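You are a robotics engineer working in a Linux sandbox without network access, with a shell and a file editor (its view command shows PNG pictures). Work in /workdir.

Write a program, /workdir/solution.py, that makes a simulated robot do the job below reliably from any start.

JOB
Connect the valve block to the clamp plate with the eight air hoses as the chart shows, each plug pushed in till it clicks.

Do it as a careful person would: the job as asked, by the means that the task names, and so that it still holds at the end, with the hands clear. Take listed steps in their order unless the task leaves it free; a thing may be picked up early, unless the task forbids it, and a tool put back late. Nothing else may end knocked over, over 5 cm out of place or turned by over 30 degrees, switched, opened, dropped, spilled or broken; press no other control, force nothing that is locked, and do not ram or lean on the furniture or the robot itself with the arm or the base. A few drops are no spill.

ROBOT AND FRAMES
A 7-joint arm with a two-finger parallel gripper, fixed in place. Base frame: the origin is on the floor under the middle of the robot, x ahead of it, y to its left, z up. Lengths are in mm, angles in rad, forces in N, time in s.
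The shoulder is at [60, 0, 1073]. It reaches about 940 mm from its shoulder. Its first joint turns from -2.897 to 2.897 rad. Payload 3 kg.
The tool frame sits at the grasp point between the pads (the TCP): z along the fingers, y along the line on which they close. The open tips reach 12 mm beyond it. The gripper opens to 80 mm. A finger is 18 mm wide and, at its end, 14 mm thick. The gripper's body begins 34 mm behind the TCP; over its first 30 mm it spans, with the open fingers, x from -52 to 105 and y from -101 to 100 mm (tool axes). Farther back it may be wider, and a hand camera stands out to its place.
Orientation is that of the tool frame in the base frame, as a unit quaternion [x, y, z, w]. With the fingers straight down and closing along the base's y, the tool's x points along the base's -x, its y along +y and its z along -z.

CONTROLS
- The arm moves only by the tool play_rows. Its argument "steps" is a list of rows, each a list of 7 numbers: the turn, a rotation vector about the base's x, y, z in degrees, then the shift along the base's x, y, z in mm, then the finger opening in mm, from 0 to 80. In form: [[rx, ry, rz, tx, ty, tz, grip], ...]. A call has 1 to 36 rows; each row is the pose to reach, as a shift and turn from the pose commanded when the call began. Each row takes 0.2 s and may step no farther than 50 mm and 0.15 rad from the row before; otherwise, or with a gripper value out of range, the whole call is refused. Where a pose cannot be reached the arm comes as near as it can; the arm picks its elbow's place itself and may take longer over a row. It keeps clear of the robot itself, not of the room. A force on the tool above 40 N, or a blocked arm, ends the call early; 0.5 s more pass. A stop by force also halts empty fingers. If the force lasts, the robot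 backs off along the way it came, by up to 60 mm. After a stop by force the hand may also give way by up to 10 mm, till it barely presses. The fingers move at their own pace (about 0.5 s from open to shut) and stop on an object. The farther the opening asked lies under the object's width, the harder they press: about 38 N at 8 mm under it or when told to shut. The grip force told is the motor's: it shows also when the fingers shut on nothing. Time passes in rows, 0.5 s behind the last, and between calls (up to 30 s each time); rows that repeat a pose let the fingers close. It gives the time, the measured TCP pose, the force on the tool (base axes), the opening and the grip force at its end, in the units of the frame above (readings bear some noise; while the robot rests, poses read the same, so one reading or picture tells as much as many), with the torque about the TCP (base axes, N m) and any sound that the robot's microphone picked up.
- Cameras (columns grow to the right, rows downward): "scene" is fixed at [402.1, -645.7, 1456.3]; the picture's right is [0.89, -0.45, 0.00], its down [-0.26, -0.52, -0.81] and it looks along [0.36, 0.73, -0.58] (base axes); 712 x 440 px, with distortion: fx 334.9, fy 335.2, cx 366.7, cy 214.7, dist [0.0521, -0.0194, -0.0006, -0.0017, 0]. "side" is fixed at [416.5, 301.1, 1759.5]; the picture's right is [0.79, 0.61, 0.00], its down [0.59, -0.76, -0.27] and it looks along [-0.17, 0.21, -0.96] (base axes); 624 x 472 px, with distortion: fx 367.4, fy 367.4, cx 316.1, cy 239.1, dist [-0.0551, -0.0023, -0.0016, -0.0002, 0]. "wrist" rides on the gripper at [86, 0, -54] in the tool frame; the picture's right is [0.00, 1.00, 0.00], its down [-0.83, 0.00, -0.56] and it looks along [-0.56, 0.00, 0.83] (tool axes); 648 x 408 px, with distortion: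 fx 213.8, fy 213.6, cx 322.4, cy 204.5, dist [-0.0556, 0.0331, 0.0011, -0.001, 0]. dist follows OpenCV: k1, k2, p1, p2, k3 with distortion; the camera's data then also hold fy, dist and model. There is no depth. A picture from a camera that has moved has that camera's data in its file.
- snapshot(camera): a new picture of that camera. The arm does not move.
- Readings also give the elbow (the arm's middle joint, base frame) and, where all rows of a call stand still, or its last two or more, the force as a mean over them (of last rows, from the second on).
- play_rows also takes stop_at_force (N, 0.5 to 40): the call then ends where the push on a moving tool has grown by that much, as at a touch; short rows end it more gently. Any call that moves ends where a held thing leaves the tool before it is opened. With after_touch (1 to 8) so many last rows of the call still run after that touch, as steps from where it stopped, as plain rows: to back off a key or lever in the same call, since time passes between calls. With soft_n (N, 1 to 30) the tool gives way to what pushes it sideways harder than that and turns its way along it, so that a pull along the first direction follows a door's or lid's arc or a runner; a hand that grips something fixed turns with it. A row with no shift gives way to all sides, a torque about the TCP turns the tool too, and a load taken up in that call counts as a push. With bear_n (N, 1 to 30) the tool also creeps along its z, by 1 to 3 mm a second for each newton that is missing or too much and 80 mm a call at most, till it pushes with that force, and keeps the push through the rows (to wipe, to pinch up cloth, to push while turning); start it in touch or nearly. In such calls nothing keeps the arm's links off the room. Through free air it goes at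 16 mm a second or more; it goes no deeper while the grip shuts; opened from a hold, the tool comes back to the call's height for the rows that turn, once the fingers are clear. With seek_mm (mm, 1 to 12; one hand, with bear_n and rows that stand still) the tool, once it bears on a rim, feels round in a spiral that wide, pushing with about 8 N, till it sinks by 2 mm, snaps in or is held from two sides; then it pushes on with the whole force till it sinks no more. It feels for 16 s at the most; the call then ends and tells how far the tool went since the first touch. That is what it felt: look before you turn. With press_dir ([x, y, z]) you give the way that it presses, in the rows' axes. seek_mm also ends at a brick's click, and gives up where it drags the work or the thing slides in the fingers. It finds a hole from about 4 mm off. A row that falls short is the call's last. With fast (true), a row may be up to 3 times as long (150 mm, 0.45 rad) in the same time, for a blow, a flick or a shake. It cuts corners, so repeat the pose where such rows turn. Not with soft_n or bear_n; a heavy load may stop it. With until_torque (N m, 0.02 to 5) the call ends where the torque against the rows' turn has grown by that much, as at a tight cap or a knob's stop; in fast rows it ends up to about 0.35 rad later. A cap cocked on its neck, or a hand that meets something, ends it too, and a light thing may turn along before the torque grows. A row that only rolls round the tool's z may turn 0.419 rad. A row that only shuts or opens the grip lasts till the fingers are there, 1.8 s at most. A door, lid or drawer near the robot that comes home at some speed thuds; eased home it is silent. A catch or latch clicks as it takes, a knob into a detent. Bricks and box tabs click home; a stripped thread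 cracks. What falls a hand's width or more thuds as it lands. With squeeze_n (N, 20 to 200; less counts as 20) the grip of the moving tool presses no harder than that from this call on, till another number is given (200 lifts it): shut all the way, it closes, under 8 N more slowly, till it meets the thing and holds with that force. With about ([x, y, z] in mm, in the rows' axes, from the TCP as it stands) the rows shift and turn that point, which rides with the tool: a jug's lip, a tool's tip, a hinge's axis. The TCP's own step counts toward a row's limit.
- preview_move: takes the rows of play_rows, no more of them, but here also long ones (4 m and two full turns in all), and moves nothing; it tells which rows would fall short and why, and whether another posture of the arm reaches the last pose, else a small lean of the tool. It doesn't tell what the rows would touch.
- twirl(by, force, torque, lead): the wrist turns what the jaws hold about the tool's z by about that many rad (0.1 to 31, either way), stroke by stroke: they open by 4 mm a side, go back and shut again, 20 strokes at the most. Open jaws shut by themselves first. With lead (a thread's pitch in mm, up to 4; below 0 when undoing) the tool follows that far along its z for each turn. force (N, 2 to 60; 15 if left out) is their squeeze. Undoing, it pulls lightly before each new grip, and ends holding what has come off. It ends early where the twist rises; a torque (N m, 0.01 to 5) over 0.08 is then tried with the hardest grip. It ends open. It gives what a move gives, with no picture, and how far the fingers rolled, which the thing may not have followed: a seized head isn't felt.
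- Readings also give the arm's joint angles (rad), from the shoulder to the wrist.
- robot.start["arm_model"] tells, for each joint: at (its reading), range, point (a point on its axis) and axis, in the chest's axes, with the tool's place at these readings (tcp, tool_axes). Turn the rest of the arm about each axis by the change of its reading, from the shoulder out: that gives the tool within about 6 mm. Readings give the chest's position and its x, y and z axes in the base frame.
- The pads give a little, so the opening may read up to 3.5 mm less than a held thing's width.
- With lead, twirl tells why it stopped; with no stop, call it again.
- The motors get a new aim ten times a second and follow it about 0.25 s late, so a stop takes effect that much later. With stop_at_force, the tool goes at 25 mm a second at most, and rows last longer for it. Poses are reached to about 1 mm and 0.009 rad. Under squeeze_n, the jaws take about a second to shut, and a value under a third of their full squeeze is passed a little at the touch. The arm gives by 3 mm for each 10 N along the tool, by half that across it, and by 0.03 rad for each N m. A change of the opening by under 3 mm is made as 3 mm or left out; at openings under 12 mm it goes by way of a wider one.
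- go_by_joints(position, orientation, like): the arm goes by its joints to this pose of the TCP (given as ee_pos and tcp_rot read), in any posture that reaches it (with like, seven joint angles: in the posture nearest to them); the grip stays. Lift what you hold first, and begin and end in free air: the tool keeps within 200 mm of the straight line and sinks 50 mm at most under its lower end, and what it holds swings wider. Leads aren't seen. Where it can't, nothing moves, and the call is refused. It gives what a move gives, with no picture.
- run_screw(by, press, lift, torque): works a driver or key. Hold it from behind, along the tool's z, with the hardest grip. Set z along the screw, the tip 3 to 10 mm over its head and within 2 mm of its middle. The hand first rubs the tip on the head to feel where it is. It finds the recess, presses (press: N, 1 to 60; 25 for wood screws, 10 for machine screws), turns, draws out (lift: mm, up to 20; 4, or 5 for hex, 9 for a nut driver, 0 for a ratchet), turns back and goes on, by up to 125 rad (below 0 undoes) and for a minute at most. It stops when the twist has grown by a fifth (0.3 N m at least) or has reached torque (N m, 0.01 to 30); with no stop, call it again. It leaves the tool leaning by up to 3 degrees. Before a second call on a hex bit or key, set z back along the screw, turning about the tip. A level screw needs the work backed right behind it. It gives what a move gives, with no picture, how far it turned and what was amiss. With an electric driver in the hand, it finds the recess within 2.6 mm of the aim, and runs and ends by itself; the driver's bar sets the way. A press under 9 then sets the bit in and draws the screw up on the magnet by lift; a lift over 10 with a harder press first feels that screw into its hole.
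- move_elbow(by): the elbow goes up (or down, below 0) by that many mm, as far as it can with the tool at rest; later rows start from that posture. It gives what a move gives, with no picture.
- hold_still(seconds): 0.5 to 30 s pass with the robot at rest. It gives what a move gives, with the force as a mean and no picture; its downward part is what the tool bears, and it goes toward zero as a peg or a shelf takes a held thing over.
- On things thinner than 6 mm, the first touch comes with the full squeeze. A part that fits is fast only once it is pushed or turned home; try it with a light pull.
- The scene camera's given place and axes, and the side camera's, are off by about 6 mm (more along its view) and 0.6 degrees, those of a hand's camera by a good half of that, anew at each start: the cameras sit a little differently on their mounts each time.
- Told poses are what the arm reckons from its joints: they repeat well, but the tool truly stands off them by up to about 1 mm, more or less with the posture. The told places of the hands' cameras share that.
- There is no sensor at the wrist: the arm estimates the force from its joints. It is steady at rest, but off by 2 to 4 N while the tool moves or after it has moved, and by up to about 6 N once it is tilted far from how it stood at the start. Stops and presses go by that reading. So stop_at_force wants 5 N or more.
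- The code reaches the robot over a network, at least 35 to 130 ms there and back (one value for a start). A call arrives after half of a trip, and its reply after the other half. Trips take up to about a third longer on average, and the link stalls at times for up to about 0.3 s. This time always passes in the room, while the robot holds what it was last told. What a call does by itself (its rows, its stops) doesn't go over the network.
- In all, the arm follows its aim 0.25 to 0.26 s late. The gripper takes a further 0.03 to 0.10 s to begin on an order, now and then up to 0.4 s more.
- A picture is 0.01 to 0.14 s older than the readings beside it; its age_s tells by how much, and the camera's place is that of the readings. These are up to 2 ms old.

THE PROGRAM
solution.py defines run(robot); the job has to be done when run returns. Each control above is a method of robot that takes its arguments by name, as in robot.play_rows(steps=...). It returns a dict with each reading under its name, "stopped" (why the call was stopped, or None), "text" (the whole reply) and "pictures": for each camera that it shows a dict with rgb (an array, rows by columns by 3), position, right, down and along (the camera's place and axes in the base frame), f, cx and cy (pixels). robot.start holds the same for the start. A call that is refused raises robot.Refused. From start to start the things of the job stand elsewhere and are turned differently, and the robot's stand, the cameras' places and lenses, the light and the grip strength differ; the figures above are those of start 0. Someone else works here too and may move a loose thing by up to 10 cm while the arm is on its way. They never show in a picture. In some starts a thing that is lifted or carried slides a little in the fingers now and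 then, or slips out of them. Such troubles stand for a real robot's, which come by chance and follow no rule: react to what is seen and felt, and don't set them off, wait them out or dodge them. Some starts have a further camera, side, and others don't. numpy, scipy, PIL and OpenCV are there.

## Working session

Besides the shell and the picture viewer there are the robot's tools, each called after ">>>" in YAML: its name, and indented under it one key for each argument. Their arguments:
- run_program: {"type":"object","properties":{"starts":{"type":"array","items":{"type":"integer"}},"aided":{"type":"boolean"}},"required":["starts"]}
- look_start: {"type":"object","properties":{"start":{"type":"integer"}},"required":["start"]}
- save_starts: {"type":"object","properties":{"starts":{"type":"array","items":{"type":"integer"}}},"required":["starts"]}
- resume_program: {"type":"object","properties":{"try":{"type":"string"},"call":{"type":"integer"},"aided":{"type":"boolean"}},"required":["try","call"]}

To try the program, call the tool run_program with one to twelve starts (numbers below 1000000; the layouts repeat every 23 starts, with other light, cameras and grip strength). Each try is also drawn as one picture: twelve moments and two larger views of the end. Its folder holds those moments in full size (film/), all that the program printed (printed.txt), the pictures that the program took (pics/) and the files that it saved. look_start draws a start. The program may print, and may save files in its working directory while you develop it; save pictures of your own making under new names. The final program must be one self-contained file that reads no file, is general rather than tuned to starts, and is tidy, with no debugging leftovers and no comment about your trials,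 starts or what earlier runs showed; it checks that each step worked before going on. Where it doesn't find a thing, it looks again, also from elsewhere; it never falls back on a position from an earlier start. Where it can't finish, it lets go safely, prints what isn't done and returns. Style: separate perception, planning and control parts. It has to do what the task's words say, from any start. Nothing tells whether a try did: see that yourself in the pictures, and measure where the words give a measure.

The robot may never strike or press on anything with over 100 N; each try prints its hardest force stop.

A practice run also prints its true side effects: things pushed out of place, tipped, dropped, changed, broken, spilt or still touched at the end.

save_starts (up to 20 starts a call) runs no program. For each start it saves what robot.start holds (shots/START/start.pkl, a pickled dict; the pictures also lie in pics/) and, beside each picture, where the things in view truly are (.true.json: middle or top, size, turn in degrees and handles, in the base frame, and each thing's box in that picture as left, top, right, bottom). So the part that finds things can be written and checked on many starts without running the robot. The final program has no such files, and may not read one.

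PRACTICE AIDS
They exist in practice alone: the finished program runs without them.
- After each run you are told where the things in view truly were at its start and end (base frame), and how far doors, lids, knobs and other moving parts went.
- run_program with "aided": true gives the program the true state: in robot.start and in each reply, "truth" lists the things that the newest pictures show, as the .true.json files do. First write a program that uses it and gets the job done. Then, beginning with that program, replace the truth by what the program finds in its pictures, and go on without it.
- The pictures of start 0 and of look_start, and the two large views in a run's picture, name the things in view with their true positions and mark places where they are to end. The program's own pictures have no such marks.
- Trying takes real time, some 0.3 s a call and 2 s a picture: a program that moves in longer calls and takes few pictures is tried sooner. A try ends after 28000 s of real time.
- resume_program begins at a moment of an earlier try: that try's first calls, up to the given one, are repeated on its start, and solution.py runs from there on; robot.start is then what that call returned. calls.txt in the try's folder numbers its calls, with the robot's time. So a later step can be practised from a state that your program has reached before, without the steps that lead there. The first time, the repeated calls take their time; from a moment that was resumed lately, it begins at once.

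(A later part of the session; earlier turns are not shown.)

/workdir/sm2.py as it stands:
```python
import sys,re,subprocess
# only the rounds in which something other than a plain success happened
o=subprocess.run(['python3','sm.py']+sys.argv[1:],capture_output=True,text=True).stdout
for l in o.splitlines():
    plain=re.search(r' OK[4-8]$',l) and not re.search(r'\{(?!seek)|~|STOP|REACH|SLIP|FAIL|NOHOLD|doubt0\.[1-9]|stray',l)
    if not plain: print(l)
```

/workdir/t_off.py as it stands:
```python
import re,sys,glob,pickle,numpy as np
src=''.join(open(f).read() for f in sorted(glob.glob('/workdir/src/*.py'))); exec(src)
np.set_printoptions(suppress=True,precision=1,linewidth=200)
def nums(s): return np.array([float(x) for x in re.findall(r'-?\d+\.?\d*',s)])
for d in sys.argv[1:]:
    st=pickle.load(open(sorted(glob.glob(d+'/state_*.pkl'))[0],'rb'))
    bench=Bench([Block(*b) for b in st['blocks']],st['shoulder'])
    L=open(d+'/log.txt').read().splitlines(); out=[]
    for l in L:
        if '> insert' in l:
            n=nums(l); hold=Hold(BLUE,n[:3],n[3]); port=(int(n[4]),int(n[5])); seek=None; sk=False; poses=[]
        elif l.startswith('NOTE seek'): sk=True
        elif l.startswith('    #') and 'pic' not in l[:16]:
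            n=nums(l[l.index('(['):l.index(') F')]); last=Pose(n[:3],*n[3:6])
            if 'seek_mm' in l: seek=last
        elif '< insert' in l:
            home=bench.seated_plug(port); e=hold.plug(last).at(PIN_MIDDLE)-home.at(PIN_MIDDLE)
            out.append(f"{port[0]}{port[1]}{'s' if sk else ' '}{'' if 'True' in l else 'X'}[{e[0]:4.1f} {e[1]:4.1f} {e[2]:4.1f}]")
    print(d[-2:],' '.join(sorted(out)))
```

>>> run_program:
  starts: [108,112,113,115,116,117,121,122,102,104,109,110]

```text
start 108: the program ran to its end; ended at 774 s after 411 calls; force stops 0; side effects: none; picture: runs/023_start108/film.png
truly, at the start (base frame, mm): blue air hose middle [284.0, 366.0, 744.0]; blue hose plug middle [25.0, 355.0, 747.0], turned -88.0 degrees; blue hose plug middle [544.0, 376.0, 747.0], turned -89.0 degrees; yellow air hose middle [280.0, 406.0, 744.0]; yellow hose plug middle [20.0, 406.0, 747.0], turned -92.0 degrees; yellow hose plug middle [540.0, 406.0, 747.0], turned -91.0 degrees; blue air hose middle [280.0, 434.0, 744.0]; blue hose plug middle [20.0, 434.0, 747.0], turned -90.0 degrees; blue hose plug middle [540.0, 434.0, 747.0], turned -91.0 degrees; yellow air hose middle [280.0, 462.0, 744.0]; yellow hose plug middle [20.0, 462.0, 747.0], turned -92.0 degrees; yellow hose plug middle [540.0, 462.0, 747.0], turned -91.0 degrees; blue air hose middle [280.0, 490.0, 744.0]; blue hose plug middle [20.0, 490.0, 747.0], turned -90.0 degrees; blue hose plug middle [540.0, 490.0, 747.0], turned -91.0 degrees; yellow air hose middle [280.0, 518.0, 744.0]
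truly, at the end (base frame, mm): blue air hose middle [333.0, 505.0, 759.0]; blue hose plug middle [205.0, 630.0, 770.0], turned 65.0 degrees; blue hose plug middle [457.0, 630.0, 770.0], turned -153.0 degrees; yellow air hose middle [366.0, 506.0, 757.0]; yellow hose plug middle [239.0, 630.0, 770.0], turned 2.0 degrees; yellow hose plug middle [491.0, 629.0, 770.0], turned -1.0 degrees; blue air hose middle [195.0, 505.0, 757.0]; blue hose plug middle [69.0, 629.0, 770.0], turned 1.0 degrees; blue hose plug middle [321.0, 630.0, 770.0], turned -12.0 degrees; yellow air hose middle [228.0, 505.0, 754.0]; yellow hose plug middle [103.0, 629.0, 770.0], turned 10.0 degrees; yellow hose plug middle [355.0, 630.0, 770.0], turned -5.0 degrees; blue air hose middle [331.0, 538.0, 757.0]; blue hose plug middle [138.0, 630.0, 770.0], turned 17.0 degrees; blue hose plug middle [524.0, 629.0, 770.0], turned -143.0 degrees; yellow air hose middle [365.0, 541.0, 756.0]
All eight hoses are connected.

start 112: the program ran to its end; ended at 955 s after 494 calls; force stops 0; side effects: none; picture: runs/023_start112/film.png
truly, at the start (base frame, mm): blue air hose middle [280.0, 378.0, 744.0]; blue hose plug middle [20.0, 378.0, 747.0], turned -90.0 degrees; blue hose plug middle [540.0, 378.0, 747.0], turned -91.0 degrees; yellow air hose middle [348.0, 402.0, 744.0]; yellow hose plug middle [88.0, 399.0, 747.0], turned -92.0 degrees; yellow hose plug middle [608.0, 405.0, 747.0], turned -91.0 degrees; blue air hose middle [268.0, 430.0, 744.0]; blue hose plug middle [8.0, 433.0, 747.0], turned -91.0 degrees; blue hose plug middle [528.0, 429.0, 747.0], turned -92.0 degrees; yellow air hose middle [280.0, 462.0, 744.0]; yellow hose plug middle [20.0, 462.0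, 747.0], turned -92.0 degrees; yellow hose plug middle [540.0, 462.0, 747.0], turned -91.0 degrees; blue air hose middle [280.0, 490.0, 744.0]; blue hose plug middle [20.0, 490.0, 747.0], turned -90.0 degrees; blue hose plug middle [540.0, 490.0, 747.0], turned -91.0 degrees; yellow air hose middle [280.0, 518.0, 744.0]
truly, at the end (base frame, mm): blue air hose middle [333.0, 505.0, 759.0]; blue hose plug middle [205.0, 630.0, 770.0], turned 76.0 degrees; blue hose plug middle [457.0, 630.0, 770.0], turned -139.0 degrees; yellow air hose middle [365.0, 506.0, 757.0]; yellow hose plug middle [239.0, 630.0, 770.0], turned 7.0 degrees; yellow hose plug middle [491.0, 630.0, 770.0], turned -64.0 degrees; blue air hose middle [194.0, 505.0, 757.0]; blue hose plug middle [69.0, 629.0, 770.0], turned 30.0 degrees; blue hose plug middle [321.0, 629.0, 770.0], turned -5.0 degrees; yellow air hose middle [229.0, 506.0, 755.0]; yellow hose plug middle [103.0, 630.0, 770.0], turned 20.0 degrees; yellow hose plug middle [355.0, 630.0, 770.0], turned 0.0 degrees; blue air hose middle [330.0, 540.0, 756.0]; blue hose plug middle [138.0, 630.0, 770.0], turned 29.0 degrees; blue hose plug middle [524.0, 629.0, 770.0], turned -17.0 degrees; yellow air hose middle [366.0, 540.0, 757.0]
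All eight hoses are connected.

start 113: the program ran to its end; ended at 884 s after 439 calls; force stops 0; side effects: none; picture: runs/023_start113/film.png
truly, at the start (base frame, mm): blue air hose middle [278.0, 415.0, 744.0]; blue hose plug middle [18.0, 414.0, 747.0], turned -90.0 degrees; blue hose plug middle [538.0, 417.0, 747.0], turned -91.0 degrees; yellow air hose middle [285.0, 454.0, 744.0]; yellow hose plug middle [25.0, 453.0, 747.0], turned -93.0 degrees; yellow hose plug middle [545.0, 455.0, 747.0], turned -92.0 degrees; blue air hose middle [280.0, 484.0, 744.0]; blue hose plug middle [20.0, 484.0, 747.0], turned -90.0 degrees; blue hose plug middle [540.0, 484.0, 747.0], turned -91.0 degrees; yellow air hose middle [280.0, 512.0, 744.0]; yellow hose plug middle [20.0, 512.0, 747.0], turned -92.0 degrees; yellow hose plug middle [540.0, 512.0, 747.0], turned -91.0 degrees; blue air hose middle [280.0, 540.0, 744.0]; blue hose plug middle [20.0, 540.0, 747.0], turned -90.0 degrees; blue hose plug middle [540.0, 540.0, 747.0], turned -91.0 degrees; yellow air hose middle [280.0, 568.0, 744.0]
truly, at the end (base frame, mm): blue air hose middle [332.0, 555.0, 759.0]; blue hose plug middle [205.0, 680.0, 770.0], turned -6.0 degrees; blue hose plug middle [457.0, 680.0, 770.0], turned -102.0 degrees; yellow air hose middle [365.0, 555.0, 757.0]; yellow hose plug middle [239.0, 680.0, 770.0], turned 2.0 degrees; yellow hose plug middle [491.0, 679.0, 770.0], turned -113.0 degrees; blue air hose middle [195.0, 555.0, 757.0]; blue hose plug middle [69.0, 680.0, 770.0], turned 47.0 degrees; blue hose plug middle [321.0, 680.0, 769.0], turned -72.0 degrees; yellow air hose middle [228.0, 556.0, 754.0]; yellow hose plug middle [103.0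, 680.0, 770.0], turned 66.0 degrees; yellow hose plug middle [355.0, 680.0, 770.0], turned -5.0 degrees; blue air hose middle [331.0, 590.0, 758.0]; blue hose plug middle [137.0, 680.0, 770.0], turned 6.0 degrees; blue hose plug middle [524.0, 680.0, 770.0], turned -2.0 degrees; yellow air hose middle [364.0, 591.0, 756.0]
All eight hoses are connected.

start 115: the program ran to its end; ended at 1317 s after 625 calls; force stops 0; side effects: none; picture: runs/023_start115/film.png
truly, at the start (base frame, mm): blue air hose middle [270.0, 423.0, 744.0]; blue hose plug middle [10.0, 419.0, 747.0], turned -89.0 degrees; blue hose plug middle [530.0, 428.0, 747.0], turned -90.0 degrees; yellow air hose middle [280.0, 456.0, 744.0]; yellow hose plug middle [20.0, 456.0, 747.0], turned -92.0 degrees; yellow hose plug middle [540.0, 456.0, 747.0], turned -92.0 degrees; blue air hose middle [280.0, 484.0, 744.0]; blue hose plug middle [20.0, 484.0, 747.0], turned -95.0 degrees; blue hose plug middle [540.0, 484.0, 747.0], turned -107.0 degrees; yellow air hose middle [280.0, 512.0, 744.0]; yellow hose plug middle [20.0, 512.0, 747.0], turned -92.0 degrees; yellow hose plug middle [540.0, 512.0, 747.0], turned -92.0 degrees; blue air hose middle [280.0, 540.0, 744.0]; blue hose plug middle [20.0, 540.0, 747.0], turned -95.0 degrees; blue hose plug middle [540.0, 540.0, 747.0], turned -104.0 degrees; yellow air hose middle [356.0, 596.0, 747.0]
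truly, at the end (base frame, mm): blue air hose middle [332.0, 555.0, 760.0]; blue hose plug middle [205.0, 680.0, 770.0], turned 0.0 degrees; blue hose plug middle [457.0, 680.0, 770.0], turned -117.0 degrees; yellow air hose middle [365.0, 555.0, 758.0]; yellow hose plug middle [239.0, 680.0, 770.0], turned 0.0 degrees; yellow hose plug middle [491.0, 679.0, 770.0], turned -8.0 degrees; blue air hose middle [195.0, 555.0, 758.0]; blue hose plug middle [69.0, 680.0, 770.0], turned -1.0 degrees; blue hose plug middle [321.0, 680.0, 770.0], turned -5.0 degrees; yellow air hose middle [229.0, 556.0, 758.0]; yellow hose plug middle [103.0, 680.0, 770.0], turned -85.0 degrees; yellow hose plug middle [355.0, 680.0, 770.0], turned -180.0 degrees; blue air hose middle [330.0, 589.0, 759.0]; blue hose plug middle [138.0, 679.0, 770.0], turned 117.0 degrees; blue hose plug middle [524.0, 679.0, 770.0], turned -12.0 degrees; yellow air hose middle [363.0, 589.0, 754.0]
All eight hoses are connected.

start 116: the program ran to its end; ended at 903 s after 442 calls; force stops 0; side effects: none; picture: runs/023_start116/film.png
truly, at the start (base frame, mm): blue air hose middle [220.0, 413.0, 744.0]; blue hose plug middle [-40.0, 405.0, 747.0], turned -96.0 degrees; blue hose plug middle [480.0, 416.0, 747.0], turned -118.0 degrees; yellow air hose middle [230.0, 452.0, 744.0]; yellow hose plug middle [-30.0, 456.0, 747.0], turned -107.0 degrees; yellow hose plug middle [489.0, 438.0, 747.0], turned -103.0 degrees; blue air hose middle [230.0, 484.0, 744.0]; blue hose plug middle [-30.0, 484.0, 747.0], turned -98.0 degrees; blue hose plug middle [490.0, 484.0, 747.0], turned 108.0 degrees; yellow air hose middle [334.0, 623.0, 749.0]; yellow hose plug middle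 [79.0, 675.0, 748.0], turned -98.0 degrees; yellow hose plug middle [588.0, 572.0, 747.0], turned 82.0 degrees; blue air hose middle [223.0, 529.0, 744.0]; blue hose plug middle [-37.0, 536.0, 747.0], turned -97.0 degrees; blue hose plug middle [483.0, 526.0, 747.0], turned -93.0 degrees; yellow air hose middle [226.0, 545.0, 746.0]
truly, at the end (base frame, mm): blue air hose middle [283.0, 555.0, 760.0]; blue hose plug middle [155.0, 680.0, 770.0], turned -71.0 degrees; blue hose plug middle [407.0, 680.0, 770.0], turned -80.0 degrees; yellow air hose middle [313.0, 556.0, 757.0]; yellow hose plug middle [189.0, 680.0, 770.0], turned -28.0 degrees; yellow hose plug middle [441.0, 680.0, 770.0], turned -11.0 degrees; blue air hose middle [144.0, 556.0, 758.0]; blue hose plug middle [19.0, 680.0, 770.0], turned 69.0 degrees; blue hose plug middle [271.0, 680.0, 770.0], turned -4.0 degrees; yellow air hose middle [315.0, 591.0, 756.0]; yellow hose plug middle [121.0, 680.0, 770.0], turned -178.0 degrees; yellow hose plug middle [508.0, 680.0, 770.0], turned 179.0 degrees; blue air hose middle [281.0, 590.0, 759.0]; blue hose plug middle [87.0, 680.0, 770.0], turned 8.0 degrees; blue hose plug middle [474.0, 680.0, 770.0], turned -45.0 degrees; yellow air hose middle [178.0, 556.0, 754.0]
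All eight hoses are connected.

start 117: the program ran to its end; ended at 812 s after 409 calls; force stops 0; side effects: none; picture: runs/023_start117/film.png
truly, at the start (base frame, mm): blue air hose middle [310.0, 417.0, 744.0]; blue hose plug middle [50.0, 408.0, 747.0], turned -88.0 degrees; blue hose plug middle [570.0, 427.0, 747.0], turned -89.0 degrees; yellow air hose middle [235.0, 438.0, 744.0]; yellow hose plug middle [-25.0, 428.0, 747.0], turned -91.0 degrees; yellow hose plug middle [495.0, 447.0, 747.0], turned -90.0 degrees; blue air hose middle [315.0, 471.0, 744.0]; blue hose plug middle [55.0, 471.0, 747.0], turned -90.0 degrees; blue hose plug middle [575.0, 470.0, 747.0], turned -91.0 degrees; yellow air hose middle [387.0, 556.0, 744.0]; yellow hose plug middle [132.0, 506.0, 747.0], turned -138.0 degrees; yellow hose plug middle [642.0, 602.0, 747.0], turned -103.0 degrees; blue air hose middle [262.0, 524.0, 746.0]; blue hose plug middle [3.0, 547.0, 747.0], turned -98.0 degrees; blue hose plug middle [521.0, 518.0, 747.0], turned 90.0 degrees; yellow air hose middle [281.0, 579.0, 745.0]
truly, at the end (base frame, mm): blue air hose middle [332.0, 554.0, 762.0]; blue hose plug middle [205.0, 679.0, 770.0], turned -72.0 degrees; blue hose plug middle [457.0, 680.0, 770.0], turned -160.0 degrees; yellow air hose middle [363.0, 555.0, 759.0]; yellow hose plug middle [239.0, 680.0, 770.0], turned 54.0 degrees; yellow hose plug middle [491.0, 679.0, 770.0], turned 178.0 degrees; blue air hose middle [196.0, 555.0, 756.0]; blue hose plug middle [69.0, 679.0, 770.0], turned 167.0 degrees; blue hose plug middle [321.0, 680.0, 770.0], turned 130.0 degrees; yellow air hose middle [266.0, 574.0, 756.0]; yellow hose plug middle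 [103.0, 680.0, 770.0], turned 165.0 degrees; yellow hose plug middle [355.0, 680.0, 770.0], turned -4.0 degrees; blue air hose middle [325.0, 588.0, 760.0]; blue hose plug middle [138.0, 680.0, 770.0], turned 1.0 degrees; blue hose plug middle [524.0, 679.0, 769.0], turned -1.0 degrees; yellow air hose middle [364.0, 589.0, 756.0]
All eight hoses are connected.

start 121: the program ran to its end; ended at 830 s after 445 calls; force stops 0; side effects: none; picture: runs/023_start121/film.png
truly, at the start (base frame, mm): blue air hose middle [353.0, 364.0, 744.0]; blue hose plug middle [94.0, 371.0, 747.0], turned -92.0 degrees; blue hose plug middle [613.0, 358.0, 747.0], turned -93.0 degrees; yellow air hose middle [380.0, 406.0, 744.0]; yellow hose plug middle [120.0, 406.0, 747.0], turned -92.0 degrees; yellow hose plug middle [640.0, 406.0, 747.0], turned -91.0 degrees; blue air hose middle [380.0, 434.0, 744.0]; blue hose plug middle [120.0, 434.0, 747.0], turned -90.0 degrees; blue hose plug middle [640.0, 434.0, 747.0], turned -91.0 degrees; yellow air hose middle [380.0, 462.0, 744.0]; yellow hose plug middle [120.0, 462.0, 747.0], turned -92.0 degrees; yellow hose plug middle [640.0, 462.0, 747.0], turned -91.0 degrees; blue air hose middle [380.0, 490.0, 744.0]; blue hose plug middle [120.0, 490.0, 747.0], turned -90.0 degrees; blue hose plug middle [640.0, 490.0, 747.0], turned -91.0 degrees; yellow air hose middle [380.0, 518.0, 744.0]
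truly, at the end (base frame, mm): blue air hose middle [433.0, 505.0, 758.0]; blue hose plug middle [305.0, 630.0, 770.0], turned 5.0 degrees; blue hose plug middle [557.0, 630.0, 770.0], turned -31.0 degrees; yellow air hose middle [465.0, 505.0, 756.0]; yellow hose plug middle [339.0, 630.0, 769.0], turned 7.0 degrees; yellow hose plug middle [591.0, 629.0, 770.0], turned -177.0 degrees; blue air hose middle [294.0, 505.0, 757.0]; blue hose plug middle [169.0, 630.0, 770.0], turned 166.0 degrees; blue hose plug middle [421.0, 629.0, 770.0], turned -9.0 degrees; yellow air hose middle [328.0, 506.0, 754.0]; yellow hose plug middle [203.0, 630.0, 770.0], turned 10.0 degrees; yellow hose plug middle [455.0, 630.0, 769.0], turned -11.0 degrees; blue air hose middle [431.0, 539.0, 756.0]; blue hose plug middle [238.0, 630.0, 769.0], turned 114.0 degrees; blue hose plug middle [624.0, 630.0, 770.0], turned -172.0 degrees; yellow air hose middle [464.0, 541.0, 755.0]
All eight hoses are connected.

start 122: the program ran to its end; ended at 932 s after 474 calls; force stops 0; side effects: none; picture: runs/023_start122/film.png
truly, at the start (base frame, mm): blue air hose middle [453.0, 131.0, 744.0]; blue hose plug middle [269.0, 315.0, 747.0], turned -145.0 degrees; blue hose plug middle [635.0, -54.0, 747.0], turned 131.0 degrees; yellow air hose middle [485.0, 160.0, 744.0]; yellow hose plug middle [301.0, 344.0, 747.0], turned -137.0 degrees; yellow hose plug middle [669.0, -24.0, 747.0], turned -137.0 degrees; blue air hose middle [561.0, 149.0, 746.0]; blue hose plug middle [359.0, 312.0, 747.0], turned 51.0 degrees; blue hose plug middle [773.0, -1.0, 747.0], turned -120.0 degrees; yellow air hose middle [528.0, 201.0, 744.0]; yellow hose plug middle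 [342.0, 380.0, 747.0], turned -139.0 degrees; yellow hose plug middle [688.0, -4.0, 747.0], turned -155.0 degrees; blue air hose middle [521.0, 210.0, 748.0]; blue hose plug middle [355.0, 398.0, 747.0], turned 51.0 degrees; blue hose plug middle [583.0, -27.0, 748.0], turned 179.0 degrees; yellow air hose middle [679.0, 265.0, 746.0]
truly, at the end (base frame, mm): blue air hose middle [592.0, 193.0, 759.0]; blue hose plug middle [590.0, 371.0, 769.0], turned 20.0 degrees; blue hose plug middle [769.0, 193.0, 770.0], turned -169.0 degrees; yellow air hose middle [615.0, 171.0, 757.0]; yellow hose plug middle [615.0, 347.0, 770.0], turned -44.0 degrees; yellow hose plug middle [793.0, 169.0, 770.0], turned 164.0 degrees; blue air hose middle [499.0, 286.0, 759.0]; blue hose plug middle [494.0, 467.0, 770.0], turned 158.0 degrees; blue hose plug middle [672.0, 288.0, 770.0], turned 125.0 degrees; yellow air hose middle [514.0, 273.0, 756.0]; yellow hose plug middle [518.0, 443.0, 770.0], turned 141.0 degrees; yellow hose plug middle [696.0, 265.0, 770.0], turned -49.0 degrees; blue air hose middle [615.0, 217.0, 756.0]; blue hose plug middle [543.0, 418.0, 770.0], turned -43.0 degrees; blue hose plug middle [816.0, 145.0, 769.0], turned -48.0 degrees; yellow air hose middle [640.0, 202.0, 753.0]
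All eight hoses are connected.

start 102: the program ran to its end; ended at 1029 s after 523 calls; force stops 0; side effects: none; picture: runs/023_start102/film.png
truly, at the start (base frame, mm): blue air hose middle [272.0, 417.0, 744.0]; blue hose plug middle [12.0, 408.0, 747.0], turned -93.0 degrees; blue hose plug middle [531.0, 426.0, 747.0], turned -96.0 degrees; yellow air hose middle [368.0, 461.0, 748.0]; yellow hose plug middle [112.0, 421.0, 748.0], turned -84.0 degrees; yellow hose plug middle [619.0, 527.0, 747.0], turned 106.0 degrees; blue air hose middle [240.0, 460.0, 744.0]; blue hose plug middle [-17.0, 491.0, 747.0], turned -101.0 degrees; blue hose plug middle [499.0, 463.0, 747.0], turned -80.0 degrees; yellow air hose middle [329.0, 505.0, 744.0]; yellow hose plug middle [70.0, 520.0, 747.0], turned -91.0 degrees; yellow hose plug middle [587.0, 478.0, 747.0], turned -96.0 degrees; blue air hose middle [255.0, 553.0, 746.0]; blue hose plug middle [-2.0, 544.0, 747.0], turned -92.0 degrees; blue hose plug middle [491.0, 637.0, 748.0], turned 125.0 degrees; yellow air hose middle [280.0, 569.0, 744.0]
truly, at the end (base frame, mm): blue air hose middle [332.0, 555.0, 761.0]; blue hose plug middle [205.0, 680.0, 770.0], turned 13.0 degrees; blue hose plug middle [457.0, 680.0, 770.0], turned -129.0 degrees; yellow air hose middle [370.0, 556.0, 757.0]; yellow hose plug middle [239.0, 680.0, 770.0], turned 0.0 degrees; yellow hose plug middle [491.0, 680.0, 769.0], turned 2.0 degrees; blue air hose middle [204.0, 558.0, 758.0]; blue hose plug middle [69.0, 680.0, 770.0], turned 89.0 degrees; blue hose plug middle [321.0, 679.0, 770.0], turned -86.0 degrees; yellow air hose middle [227.0, 555.0, 758.0]; yellow hose plug middle [103.0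, 680.0, 770.0], turned -13.0 degrees; yellow hose plug middle [355.0, 680.0, 770.0], turned -5.0 degrees; blue air hose middle [331.0, 589.0, 756.0]; blue hose plug middle [138.0, 679.0, 769.0], turned 3.0 degrees; blue hose plug middle [525.0, 680.0, 770.0], turned -1.0 degrees; yellow air hose middle [363.0, 591.0, 758.0]
All eight hoses are connected.

start 104: the program ran to its end; ended at 909 s after 450 calls; force stops 0; side effects: none; picture: runs/023_start104/film.png
truly, at the start (base frame, mm): blue air hose middle [540.0, 119.0, 744.0]; blue hose plug middle [340.0, 283.0, 747.0], turned -130.0 degrees; blue hose plug middle [726.0, -63.0, 747.0], turned -148.0 degrees; yellow air hose middle [492.0, 199.0, 744.0]; yellow hose plug middle [298.0, 373.0, 747.0], turned -149.0 degrees; yellow hose plug middle [685.0, 26.0, 747.0], turned -140.0 degrees; blue air hose middle [540.0, 215.0, 744.0]; blue hose plug middle [356.0, 399.0, 747.0], turned -135.0 degrees; blue hose plug middle [724.0, 31.0, 747.0], turned -136.0 degrees; yellow air hose middle [560.0, 235.0, 744.0]; yellow hose plug middle [376.0, 419.0, 747.0], turned -137.0 degrees; yellow hose plug middle [744.0, 51.0, 747.0], turned -136.0 degrees; blue air hose middle [580.0, 254.0, 744.0]; blue hose plug middle [396.0, 438.0, 747.0], turned -135.0 degrees; blue hose plug middle [764.0, 71.0, 747.0], turned -136.0 degrees; yellow air hose middle [676.0, 256.0, 744.0]
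truly, at the end (base frame, mm): blue air hose middle [625.0, 230.0, 759.0]; blue hose plug middle [626.0, 406.0, 770.0], turned -75.0 degrees; blue hose plug middle [804.0, 228.0, 770.0], turned -49.0 degrees; yellow air hose middle [652.0, 204.0, 757.0]; yellow hose plug middle [649.0, 382.0, 770.0], turned 128.0 degrees; yellow hose plug middle [828.0, 204.0, 770.0], turned 135.0 degrees; blue air hose middle [532.0, 324.0, 758.0]; blue hose plug middle [530.0, 503.0, 770.0], turned 38.0 degrees; blue hose plug middle [708.0, 324.0, 770.0], turned -122.0 degrees; yellow air hose middle [554.0, 302.0, 756.0]; yellow hose plug middle [553.0, 478.0, 770.0], turned -23.0 degrees; yellow hose plug middle [732.0, 300.0, 770.0], turned -45.0 degrees; blue air hose middle [652.0, 254.0, 758.0]; blue hose plug middle [578.0, 454.0, 770.0], turned -38.0 degrees; blue hose plug middle [852.0, 181.0, 770.0], turned -118.0 degrees; yellow air hose middle [676.0, 230.0, 752.0]
All eight hoses are connected.

start 109: the program ran to its end; ended at 1103 s after 582 calls; force stops 0; side effects: none; picture: runs/023_start109/film.png
truly, at the start (base frame, mm): blue air hose middle [284.0, 369.0, 744.0]; blue hose plug middle [24.0, 366.0, 747.0], turned -89.0 degrees; blue hose plug middle [544.0, 372.0, 747.0], turned -90.0 degrees; yellow air hose middle [415.0, 435.0, 746.0]; yellow hose plug middle [158.0, 392.0, 747.0], turned -89.0 degrees; yellow hose plug middle [670.0, 484.0, 747.0], turned -82.0 degrees; blue air hose middle [312.0, 433.0, 744.0]; blue hose plug middle [52.0, 433.0, 747.0], turned -87.0 degrees; blue hose plug middle [571.0, 426.0, 747.0], turned -96.0 degrees; yellow air hose middle [323.0, 460.0, 745.0]; yellow hose plug middle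 [63.0, 461.0, 747.0], turned -110.0 degrees; yellow hose plug middle [582.0, 442.0, 748.0], turned -7.0 degrees; blue air hose middle [330.0, 490.0, 744.0]; blue hose plug middle [70.0, 490.0, 747.0], turned -90.0 degrees; blue hose plug middle [590.0, 490.0, 747.0], turned -91.0 degrees; yellow air hose middle [330.0, 518.0, 744.0]
truly, at the end (base frame, mm): blue air hose middle [381.0, 505.0, 760.0]; blue hose plug middle [255.0, 630.0, 770.0], turned 0.0 degrees; blue hose plug middle [507.0, 630.0, 770.0], turned -34.0 degrees; yellow air hose middle [416.0, 505.0, 756.0]; yellow hose plug middle [289.0, 629.0, 769.0], turned -42.0 degrees; yellow hose plug middle [541.0, 630.0, 769.0], turned 170.0 degrees; blue air hose middle [244.0, 505.0, 758.0]; blue hose plug middle [119.0, 630.0, 770.0], turned 26.0 degrees; blue hose plug middle [371.0, 630.0, 770.0], turned -2.0 degrees; yellow air hose middle [278.0, 506.0, 754.0]; yellow hose plug middle [153.0, 630.0, 770.0], turned 22.0 degrees; yellow hose plug middle [405.0, 630.0, 770.0], turned 143.0 degrees; blue air hose middle [381.0, 540.0, 757.0]; blue hose plug middle [187.0, 630.0, 770.0], turned 3.0 degrees; blue hose plug middle [574.0, 630.0, 770.0], turned -10.0 degrees; yellow air hose middle [415.0, 541.0, 755.0]
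All eight hoses are connected.

start 110: the program ran to its end; ended at 1355 s after 654 calls; force stops 0; side effects: none; picture: runs/023_start110/film.png
truly, at the start (base frame, mm): blue air hose middle [201.0, 412.0, 744.0]; blue hose plug middle [-59.0, 415.0, 747.0], turned -91.0 degrees; blue hose plug middle [461.0, 408.0, 747.0], turned -92.0 degrees; yellow air hose middle [180.0, 456.0, 744.0]; yellow hose plug middle [-80.0, 456.0, 747.0], turned -92.0 degrees; yellow hose plug middle [440.0, 456.0, 747.0], turned -91.0 degrees; blue air hose middle [180.0, 484.0, 744.0]; blue hose plug middle [-80.0, 484.0, 747.0], turned -90.0 degrees; blue hose plug middle [440.0, 484.0, 747.0], turned -91.0 degrees; yellow air hose middle [244.0, 631.0, 744.0]; yellow hose plug middle [-16.0, 641.0, 747.0], turned -108.0 degrees; yellow hose plug middle [503.0, 614.0, 747.0], turned -107.0 degrees; blue air hose middle [180.0, 540.0, 744.0]; blue hose plug middle [-80.0, 540.0, 747.0], turned -90.0 degrees; blue hose plug middle [440.0, 540.0, 747.0], turned -91.0 degrees; yellow air hose middle [245.0, 569.0, 744.0]
truly, at the end (base frame, mm): blue air hose middle [233.0, 555.0, 760.0]; blue hose plug middle [105.0, 680.0, 770.0], turned 0.0 degrees; blue hose plug middle [357.0, 679.0, 770.0], turned -28.0 degrees; yellow air hose middle [265.0, 556.0, 759.0]; yellow hose plug middle [139.0, 680.0, 770.0], turned -3.0 degrees; yellow hose plug middle [391.0, 680.0, 770.0], turned -136.0 degrees; blue air hose middle [94.0, 556.0, 757.0]; blue hose plug middle [-31.0, 680.0, 770.0], turned -4.0 degrees; blue hose plug middle [221.0, 679.0, 770.0], turned -1.0 degrees; yellow air hose middle [129.0, 588.0, 753.0]; yellow hose plug middle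 [-65.0, 680.0, 770.0], turned 113.0 degrees; yellow hose plug middle [322.0, 679.0, 770.0], turned -67.0 degrees; blue air hose middle [230.0, 590.0, 760.0]; blue hose plug middle [37.0, 680.0, 770.0], turned 14.0 degrees; blue hose plug middle [424.0, 680.0, 770.0], turned -129.0 degrees; yellow air hose middle [268.0, 588.0, 758.0]
All eight hoses are connected.
```

```bash
cd /workdir && for d in runs/023_*; do echo $d $(grep 'TRUTH' $d/log.txt | cut -c1-100); done; python3 t_off.py runs/023_* | sed -E 's/\[[^]]*\]//g'; cat > endmaps.py <<'E'
import sys,glob,cv2,numpy as np
ims=[]
for d in sys.argv[1:]:
    im=cv2.imread(sorted(glob.glob(d+'/map_*.jpg'))[-1])[10:290,110:770].copy(); cv2.putText(im,d.split('start')[-1],(5,270),0,.8,(0,0,255),2); ims.append(im)
while len(ims)%3: ims.append(ims[0]*0)
cv2.imwrite('v/m.png',np.vstack([np.hstack(ims[i:i+3]) for i in range(0,len(ims),3)]))
E
python3 endmaps.py runs/023_*
```

```text
runs/023_start102 TRUTH links 19 26 26 30 19 19 21 29 open []
runs/023_start104 TRUTH links 14 24 22 35 10 20 18 25 open []
runs/023_start108 TRUTH links 17 25 22 30 10 20 15 26 open []
runs/023_start109 TRUTH links 22 29 25 31 15 24 19 29 open []
runs/023_start110 TRUTH links 14 21 19 30 8 24 15 23 open []
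runs/023_start112 TRUTH links 19 25 33 26 12 21 17 25 open []
runs/023_start113 TRUTH links 22 28 27 32 15 23 20 28 open []
runs/023_start115 TRUTH links 18 27 23 36 12 20 17 27 open []
runs/023_start116 TRUTH links 21 28 22 35 13 25 19 27 open []
runs/023_start117 TRUTH links 17 23 16 29 8 194 14 22 open []
runs/023_start121 TRUTH links 20 26 25 33 14 22 19 27 open []
runs/023_start122 TRUTH links 15 22 20 27 12 21 15 25 open []
02 00  01s 02s 03s 04s 05s 06s 07s 10s 11s 12  13s 14s 15s 16s 17s
04 00  01  02  03s 04s 05s 06s 07s 10  11s 12s 13s 14s 15s 16s 17s
08 00s 01s 02s 03s 04s 05  06s 07s 10s 11  12s 13s 14s 15s 16s 17s
09 00s 01s 02s 03s 04  05s 06s 07s 10s 11sX 11sX 11s 12s 13s 14s 15s 16s 17s
10 00s 01s 02s 03s 04s 05 X 05sX 05s 06s 07s 10s 11s 12s 13s 14s 15s 16s 17s
12 00s 01  02  03s 04s 05s 06  07  10s 11s 12s 13s 14s 15s 16s 17s
13 00s 01s 02s 03s 04  05s 06  07s 10s 11s 12s 13s 14s 15s 16s 17s
15 00s 01s 02s 03s 04s 05s 06s 07s 10s 11s 12s 13 X 13 X 13s 14s 15s 16  17s
16 00s 01s 02s 03s 04  05  06s 07s 10s 11s 12  13s 14s 15s 16s 17s
17 00  01s 02  03  04  05s 06s 07  10s 11s 12s 13s 14s 15s 16s 17s
21 00s 01s 02s 03s 04  05s 06s 07  10  11s 12s 13s 14s 15s 16  17s
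22 00s 01s 02s 03s 04  05s 06s 07s 10s 11s 12s 13s 14s 15s 16s 17s
```

View /workdir/v/m.png

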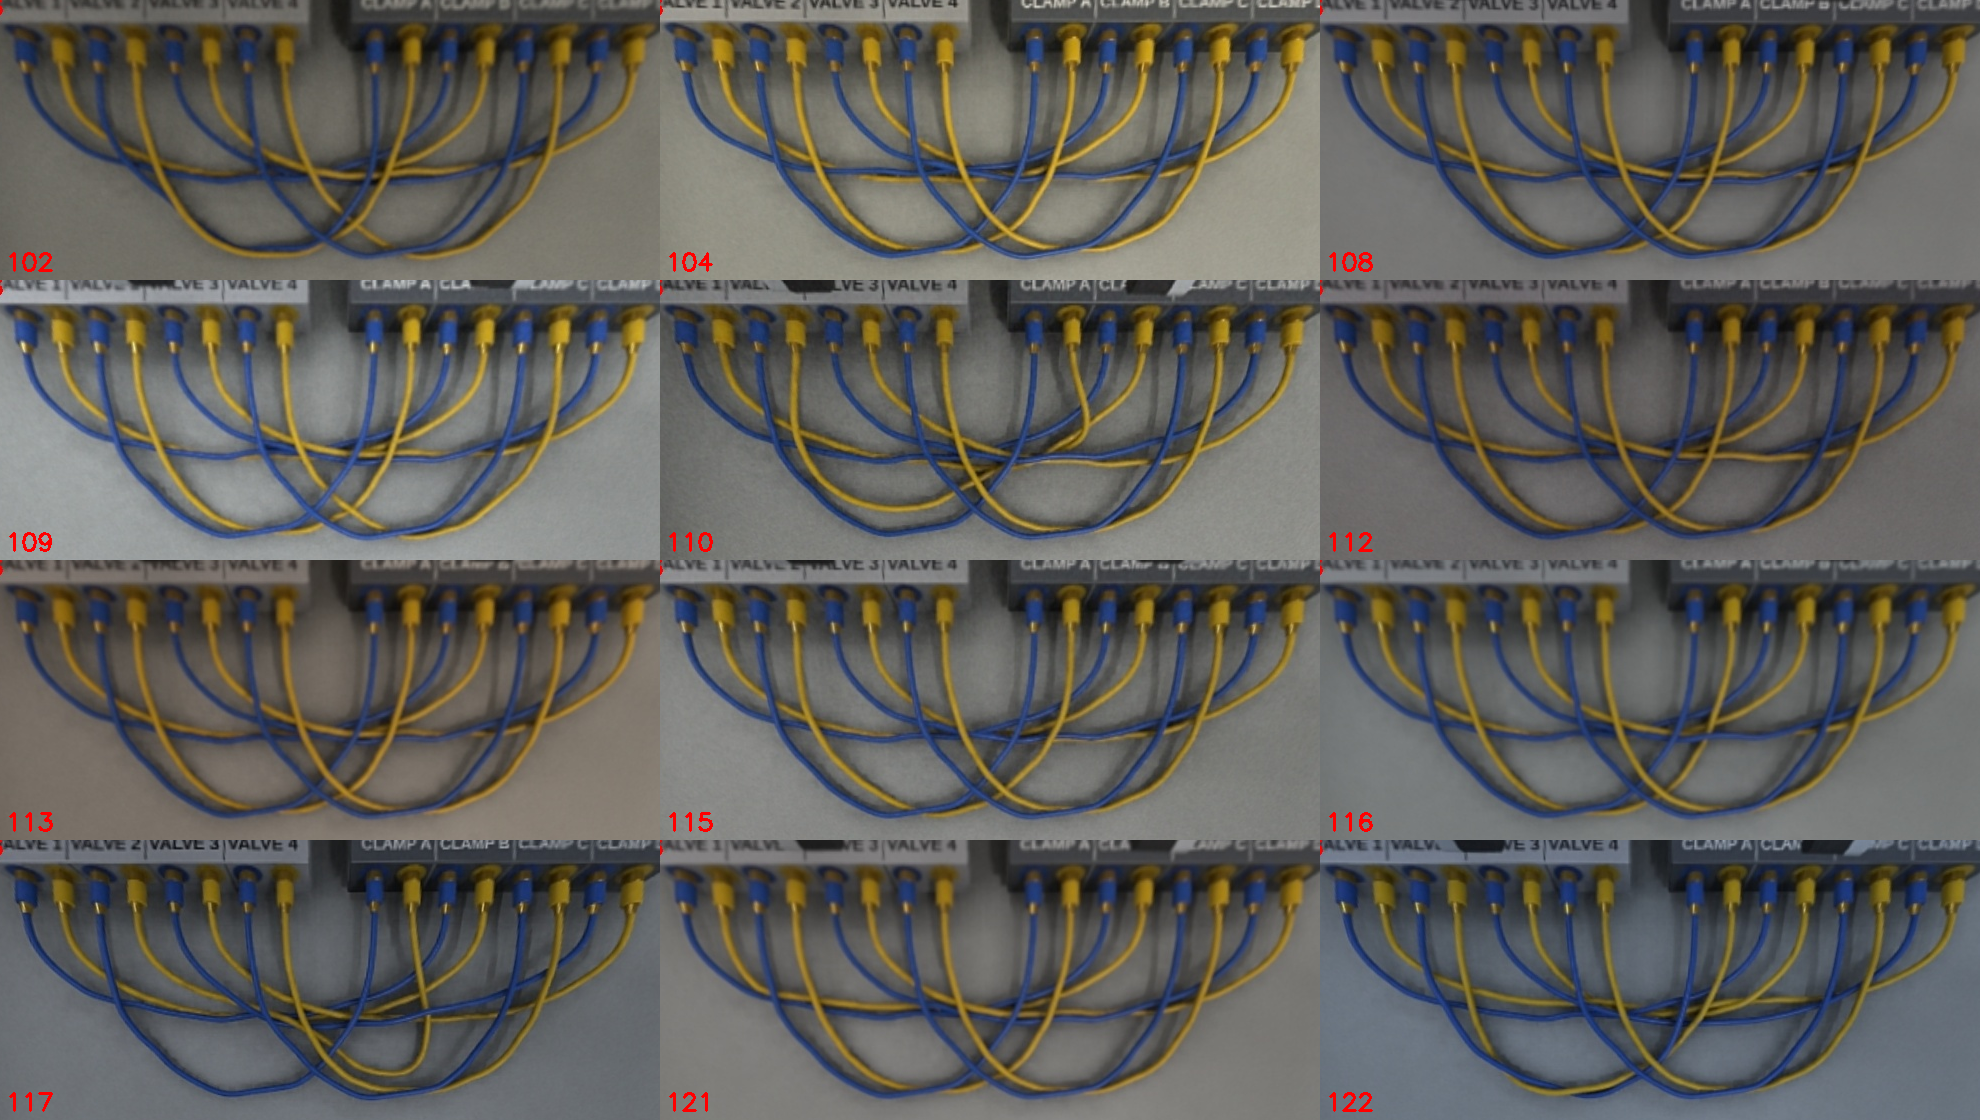

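```bash
cd /workdir && python3 sm2.py runs/023_start{109,110,115,102,112} | cut -c1-170
```

```text
== runs/023_start109
43/p14 n1 y(452,-49,24).79>13 g38,36 s-7 aside
149/p33 n5 y(131,-143,175).79>05 g2,9 s0[29. 9.] aside {joints 0.703 0.482 > 1.189 -0.066 }
167/p36 n5 y(144,-112,158).69>05 z11.2p-7.3 g38,38 s-4 SLIP
273/p55 n9 y(522,-201,350).73>11 z9.4p-2.9 g2,2 X shift s-128 {off -1.0} MISS
285/p59 n9 y(521,-200,350).75>11 z9.7p-1.8 g2,2 X nudge
295/p62 n9 y(521,-194,351).72>11 z9.6p-4.9 g2,8 haul s-368 {off 1.0} MISS
356/p74 n11 y(517,-201,348).78>11 g2,38 shift s0
371/p77 n11 y(500,-194,346).78>11 z9.1p0.0 g2,2 X haul s-338 {off 0.5}
391/p81 n11 y(551,-139,334).74>11 g2,38 s0[-16. -16.] aside
408/p84 n11 y(531,-183,338).69>11 g38,38 s0 {seek} FAIL2 {seek} FAIL2
438/p89 n11 y(172,-194,164).68>07 z9.4p-6.3 g2,38 s0[-16. -16.] aside
581/p116 n16
TRUTH links 22 29 25 31 15 24 19 29 open []
== runs/023_start110
20/p10 n0 b(-22,-24,179).94>00 g30,38 rake
30/p13 n0 b(-22,-71,191).87>00 g2,38 shift s16
68/p20 n1 b(414,-20,23).94>12 g38,24 rake
78/p23 n1 b(408,-33,31).95>12 g38,30 shift s-56 {off -0.5} MISS
92/p27 n1 b(411,-38,26).94>12 g38,24 shift s-56 {off 0.0} MISS
130/p35 n2 doubt0.51 b(399,-53,29).94>12 g38,23 s-7 {seek} OK6
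157/p41 n3 doubt0.25 y(480,-84,1).71>13 z7.7p0.0 g2,22 nudge
171/p46 n3 doubt0.20 y(481,-97,-1).78>13 g8,9 nudge
181/p49 n3 doubt0.16 y(480,-104,344).69>13 z7.5p5.5 g2,6 nudge
191/p52 n3 doubt0.10 y(597,-113,9).91>17 g38,38 s0 {seek} OK6
214/p56 n4 doubt0.03 y(123,-134,176).92>05 g14,2 s0[-20. -0.] MISS
225/p59 n4 y(479,-114,-3).69>13 z7.6p3.9 g2,9 X s-7[20. 0.] aside
243/p62 n4 doubt0.91 y(128,-153,177).92>05 g2,7 s0[31. 11.] aside
260/p65 n4 doubt0.80 y(137,-110,166).82>05 z10.4p-8.1 g2,38 s-4[20. 0.] {seek} FAIL14 FAIL5 ~thud
308/p70 n4 doubt0.62 y(460,-97,3).88>13 g6,38 shift s-152 {off 3.5} MISS
321/p74 n4 doubt0.32 y(461,-98,4).82>13 g6,38 nudge
331/p77 n4 doubt0.26 y(156,-86,142).93>05 z8.9p-3.5 g19,38 s0 {seek} OK5
353/p81 n5 doubt0.10 y(460,-113,-2).54>13 g22,2 shift s-26 {off 0.5}
370/p85 n5 doubt0.51 y(460,-134,347).63>13 z9.5p0.0 g2,20 s0[20. 0.] {seek} OK8
467/p101 n9 b(111,-183,174).95>04 g15,20 s0 SLIP
653/p136 n16
TRUTH links 14 21 19 30 8 24 15 23 open []
== runs/023_start115
43/p14 n1 y(458,-72,18).76>13 g2,18 s0[-36. -16.] MISS
54/p17 n1 y(458,-77,18).72>13 g2,16 s-4[20. 0.] FAIL12 FAIL11
105/p22 n1 y(419,-88,37).88>13 g18,2 s0[-20. -0.] SLIP
167/p33 n3 y(389,-69,3).57>13 UNSEEN
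178/p38 n3 stray y(34,-18,90).00>13 haul s-368 {off 0.5}
196/p42 n3 stray y(431,-47,27).82>13 z8.p-3.9 g6,38 rake
210/p47 n3 stray y(167,-178,223).79>05 z12.3p-7.9 g38,38 s0 {seek} OK8
241/p53 n4 stray y(470,-62,9).80>13 z10.1p-3.0 g2,38 s0[-16. -16.] {seek} OK6
270/p59 n5 stray y(589,-24,26).92>17 z7.5p2.6 g38,38 rake
284/p64 n5 stray y(598,-60,23).93>17 g38,38 shift s-146 {off 1.5}
301/p68 n5 doubt0.02 y(596,-97,14).90>17 g38,38 s-7 aside
360/p79 n7 y(586,-101,21).91>17 g38,38 s0 {seek} OK6 {joints 0.824 0.49 > 1.246 -0.019 }
411/p87 n9 y(513,-193,2).83>11 g38,2 s-4[15. 15.] MISS
447/p94 n10 b(25,-218,181).95>02 g2,38 shift s-32 {off 1.5}
511/p106 n12 y(533,-236,-1).84>15 g38,13 s0 SLIP
624/p129 n16
TRUTH links 18 27 23 36 12 20 17 27 open []
== runs/023_start102
139/p30 n5 y(110,-130,174).68>05 z8.p-7.5 g2,2 X shift s16 MISS
150/p33 n5 y(112,-133,180).65>05 z9.5p-8.8 g2,2 X haul s-242 {off 0.0}
169/p37 n5 y(125,-135,172).70>05 z7.8p-6.2 g2,2 X shift s-134 {off -1.5} SLIP
186/p41 n5 b(494,-40,17).92>16 g38,38 rake
223/p50 n6 stray y(144,-154,175).88>05 g7,15 s0[20. 0.] {seek} OK6
250/p54 n7 b(552,-87,-2).74>16 z8.2p-2.2 g2,38 s0[-16. -16.] MISS
263/p57 n7 b(560,-86,3).58>16 z8.p0.0 g2,38 s0[-16. -16.] MISS
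274/p60 n7 doubt0.01 b(560,-86,11).56>16 z7.5p-3.8 g3,38 shift s16
313/p67 n8 y(74,-178,178).89>03 g25,38 s0 SLIP
522/p106 n16
TRUTH links 19 26 26 30 19 19 21 29 open []
== runs/023_start112
20/p10 n0 y(66,-27,179).89>01 g38,38 rake
30/p13 n0 y(67,-68,183).89>01 g10,38 s4[-8. -8.] MISS
41/p16 n0 y(573,-33,-1).75>13 g38,35 rake
99/p27 n2 y(52,-34,180).88>01 g38,38 rake
130/p34 n3 y(456,-44,23).89>13 g38,38 rake
189/p47 n5 y(114,-125,176).53>05 UNSEEN
200/p52 n5 stray y(558,-19,90).00>05 haul s-242 {off -0.5}
263/p62 n7 b(556,-162,348).94>16 g38,4 shift s-44 {off 0.5}
493/p106 n16
TRUTH links 19 25 33 26 12 21 17 25 open []
```

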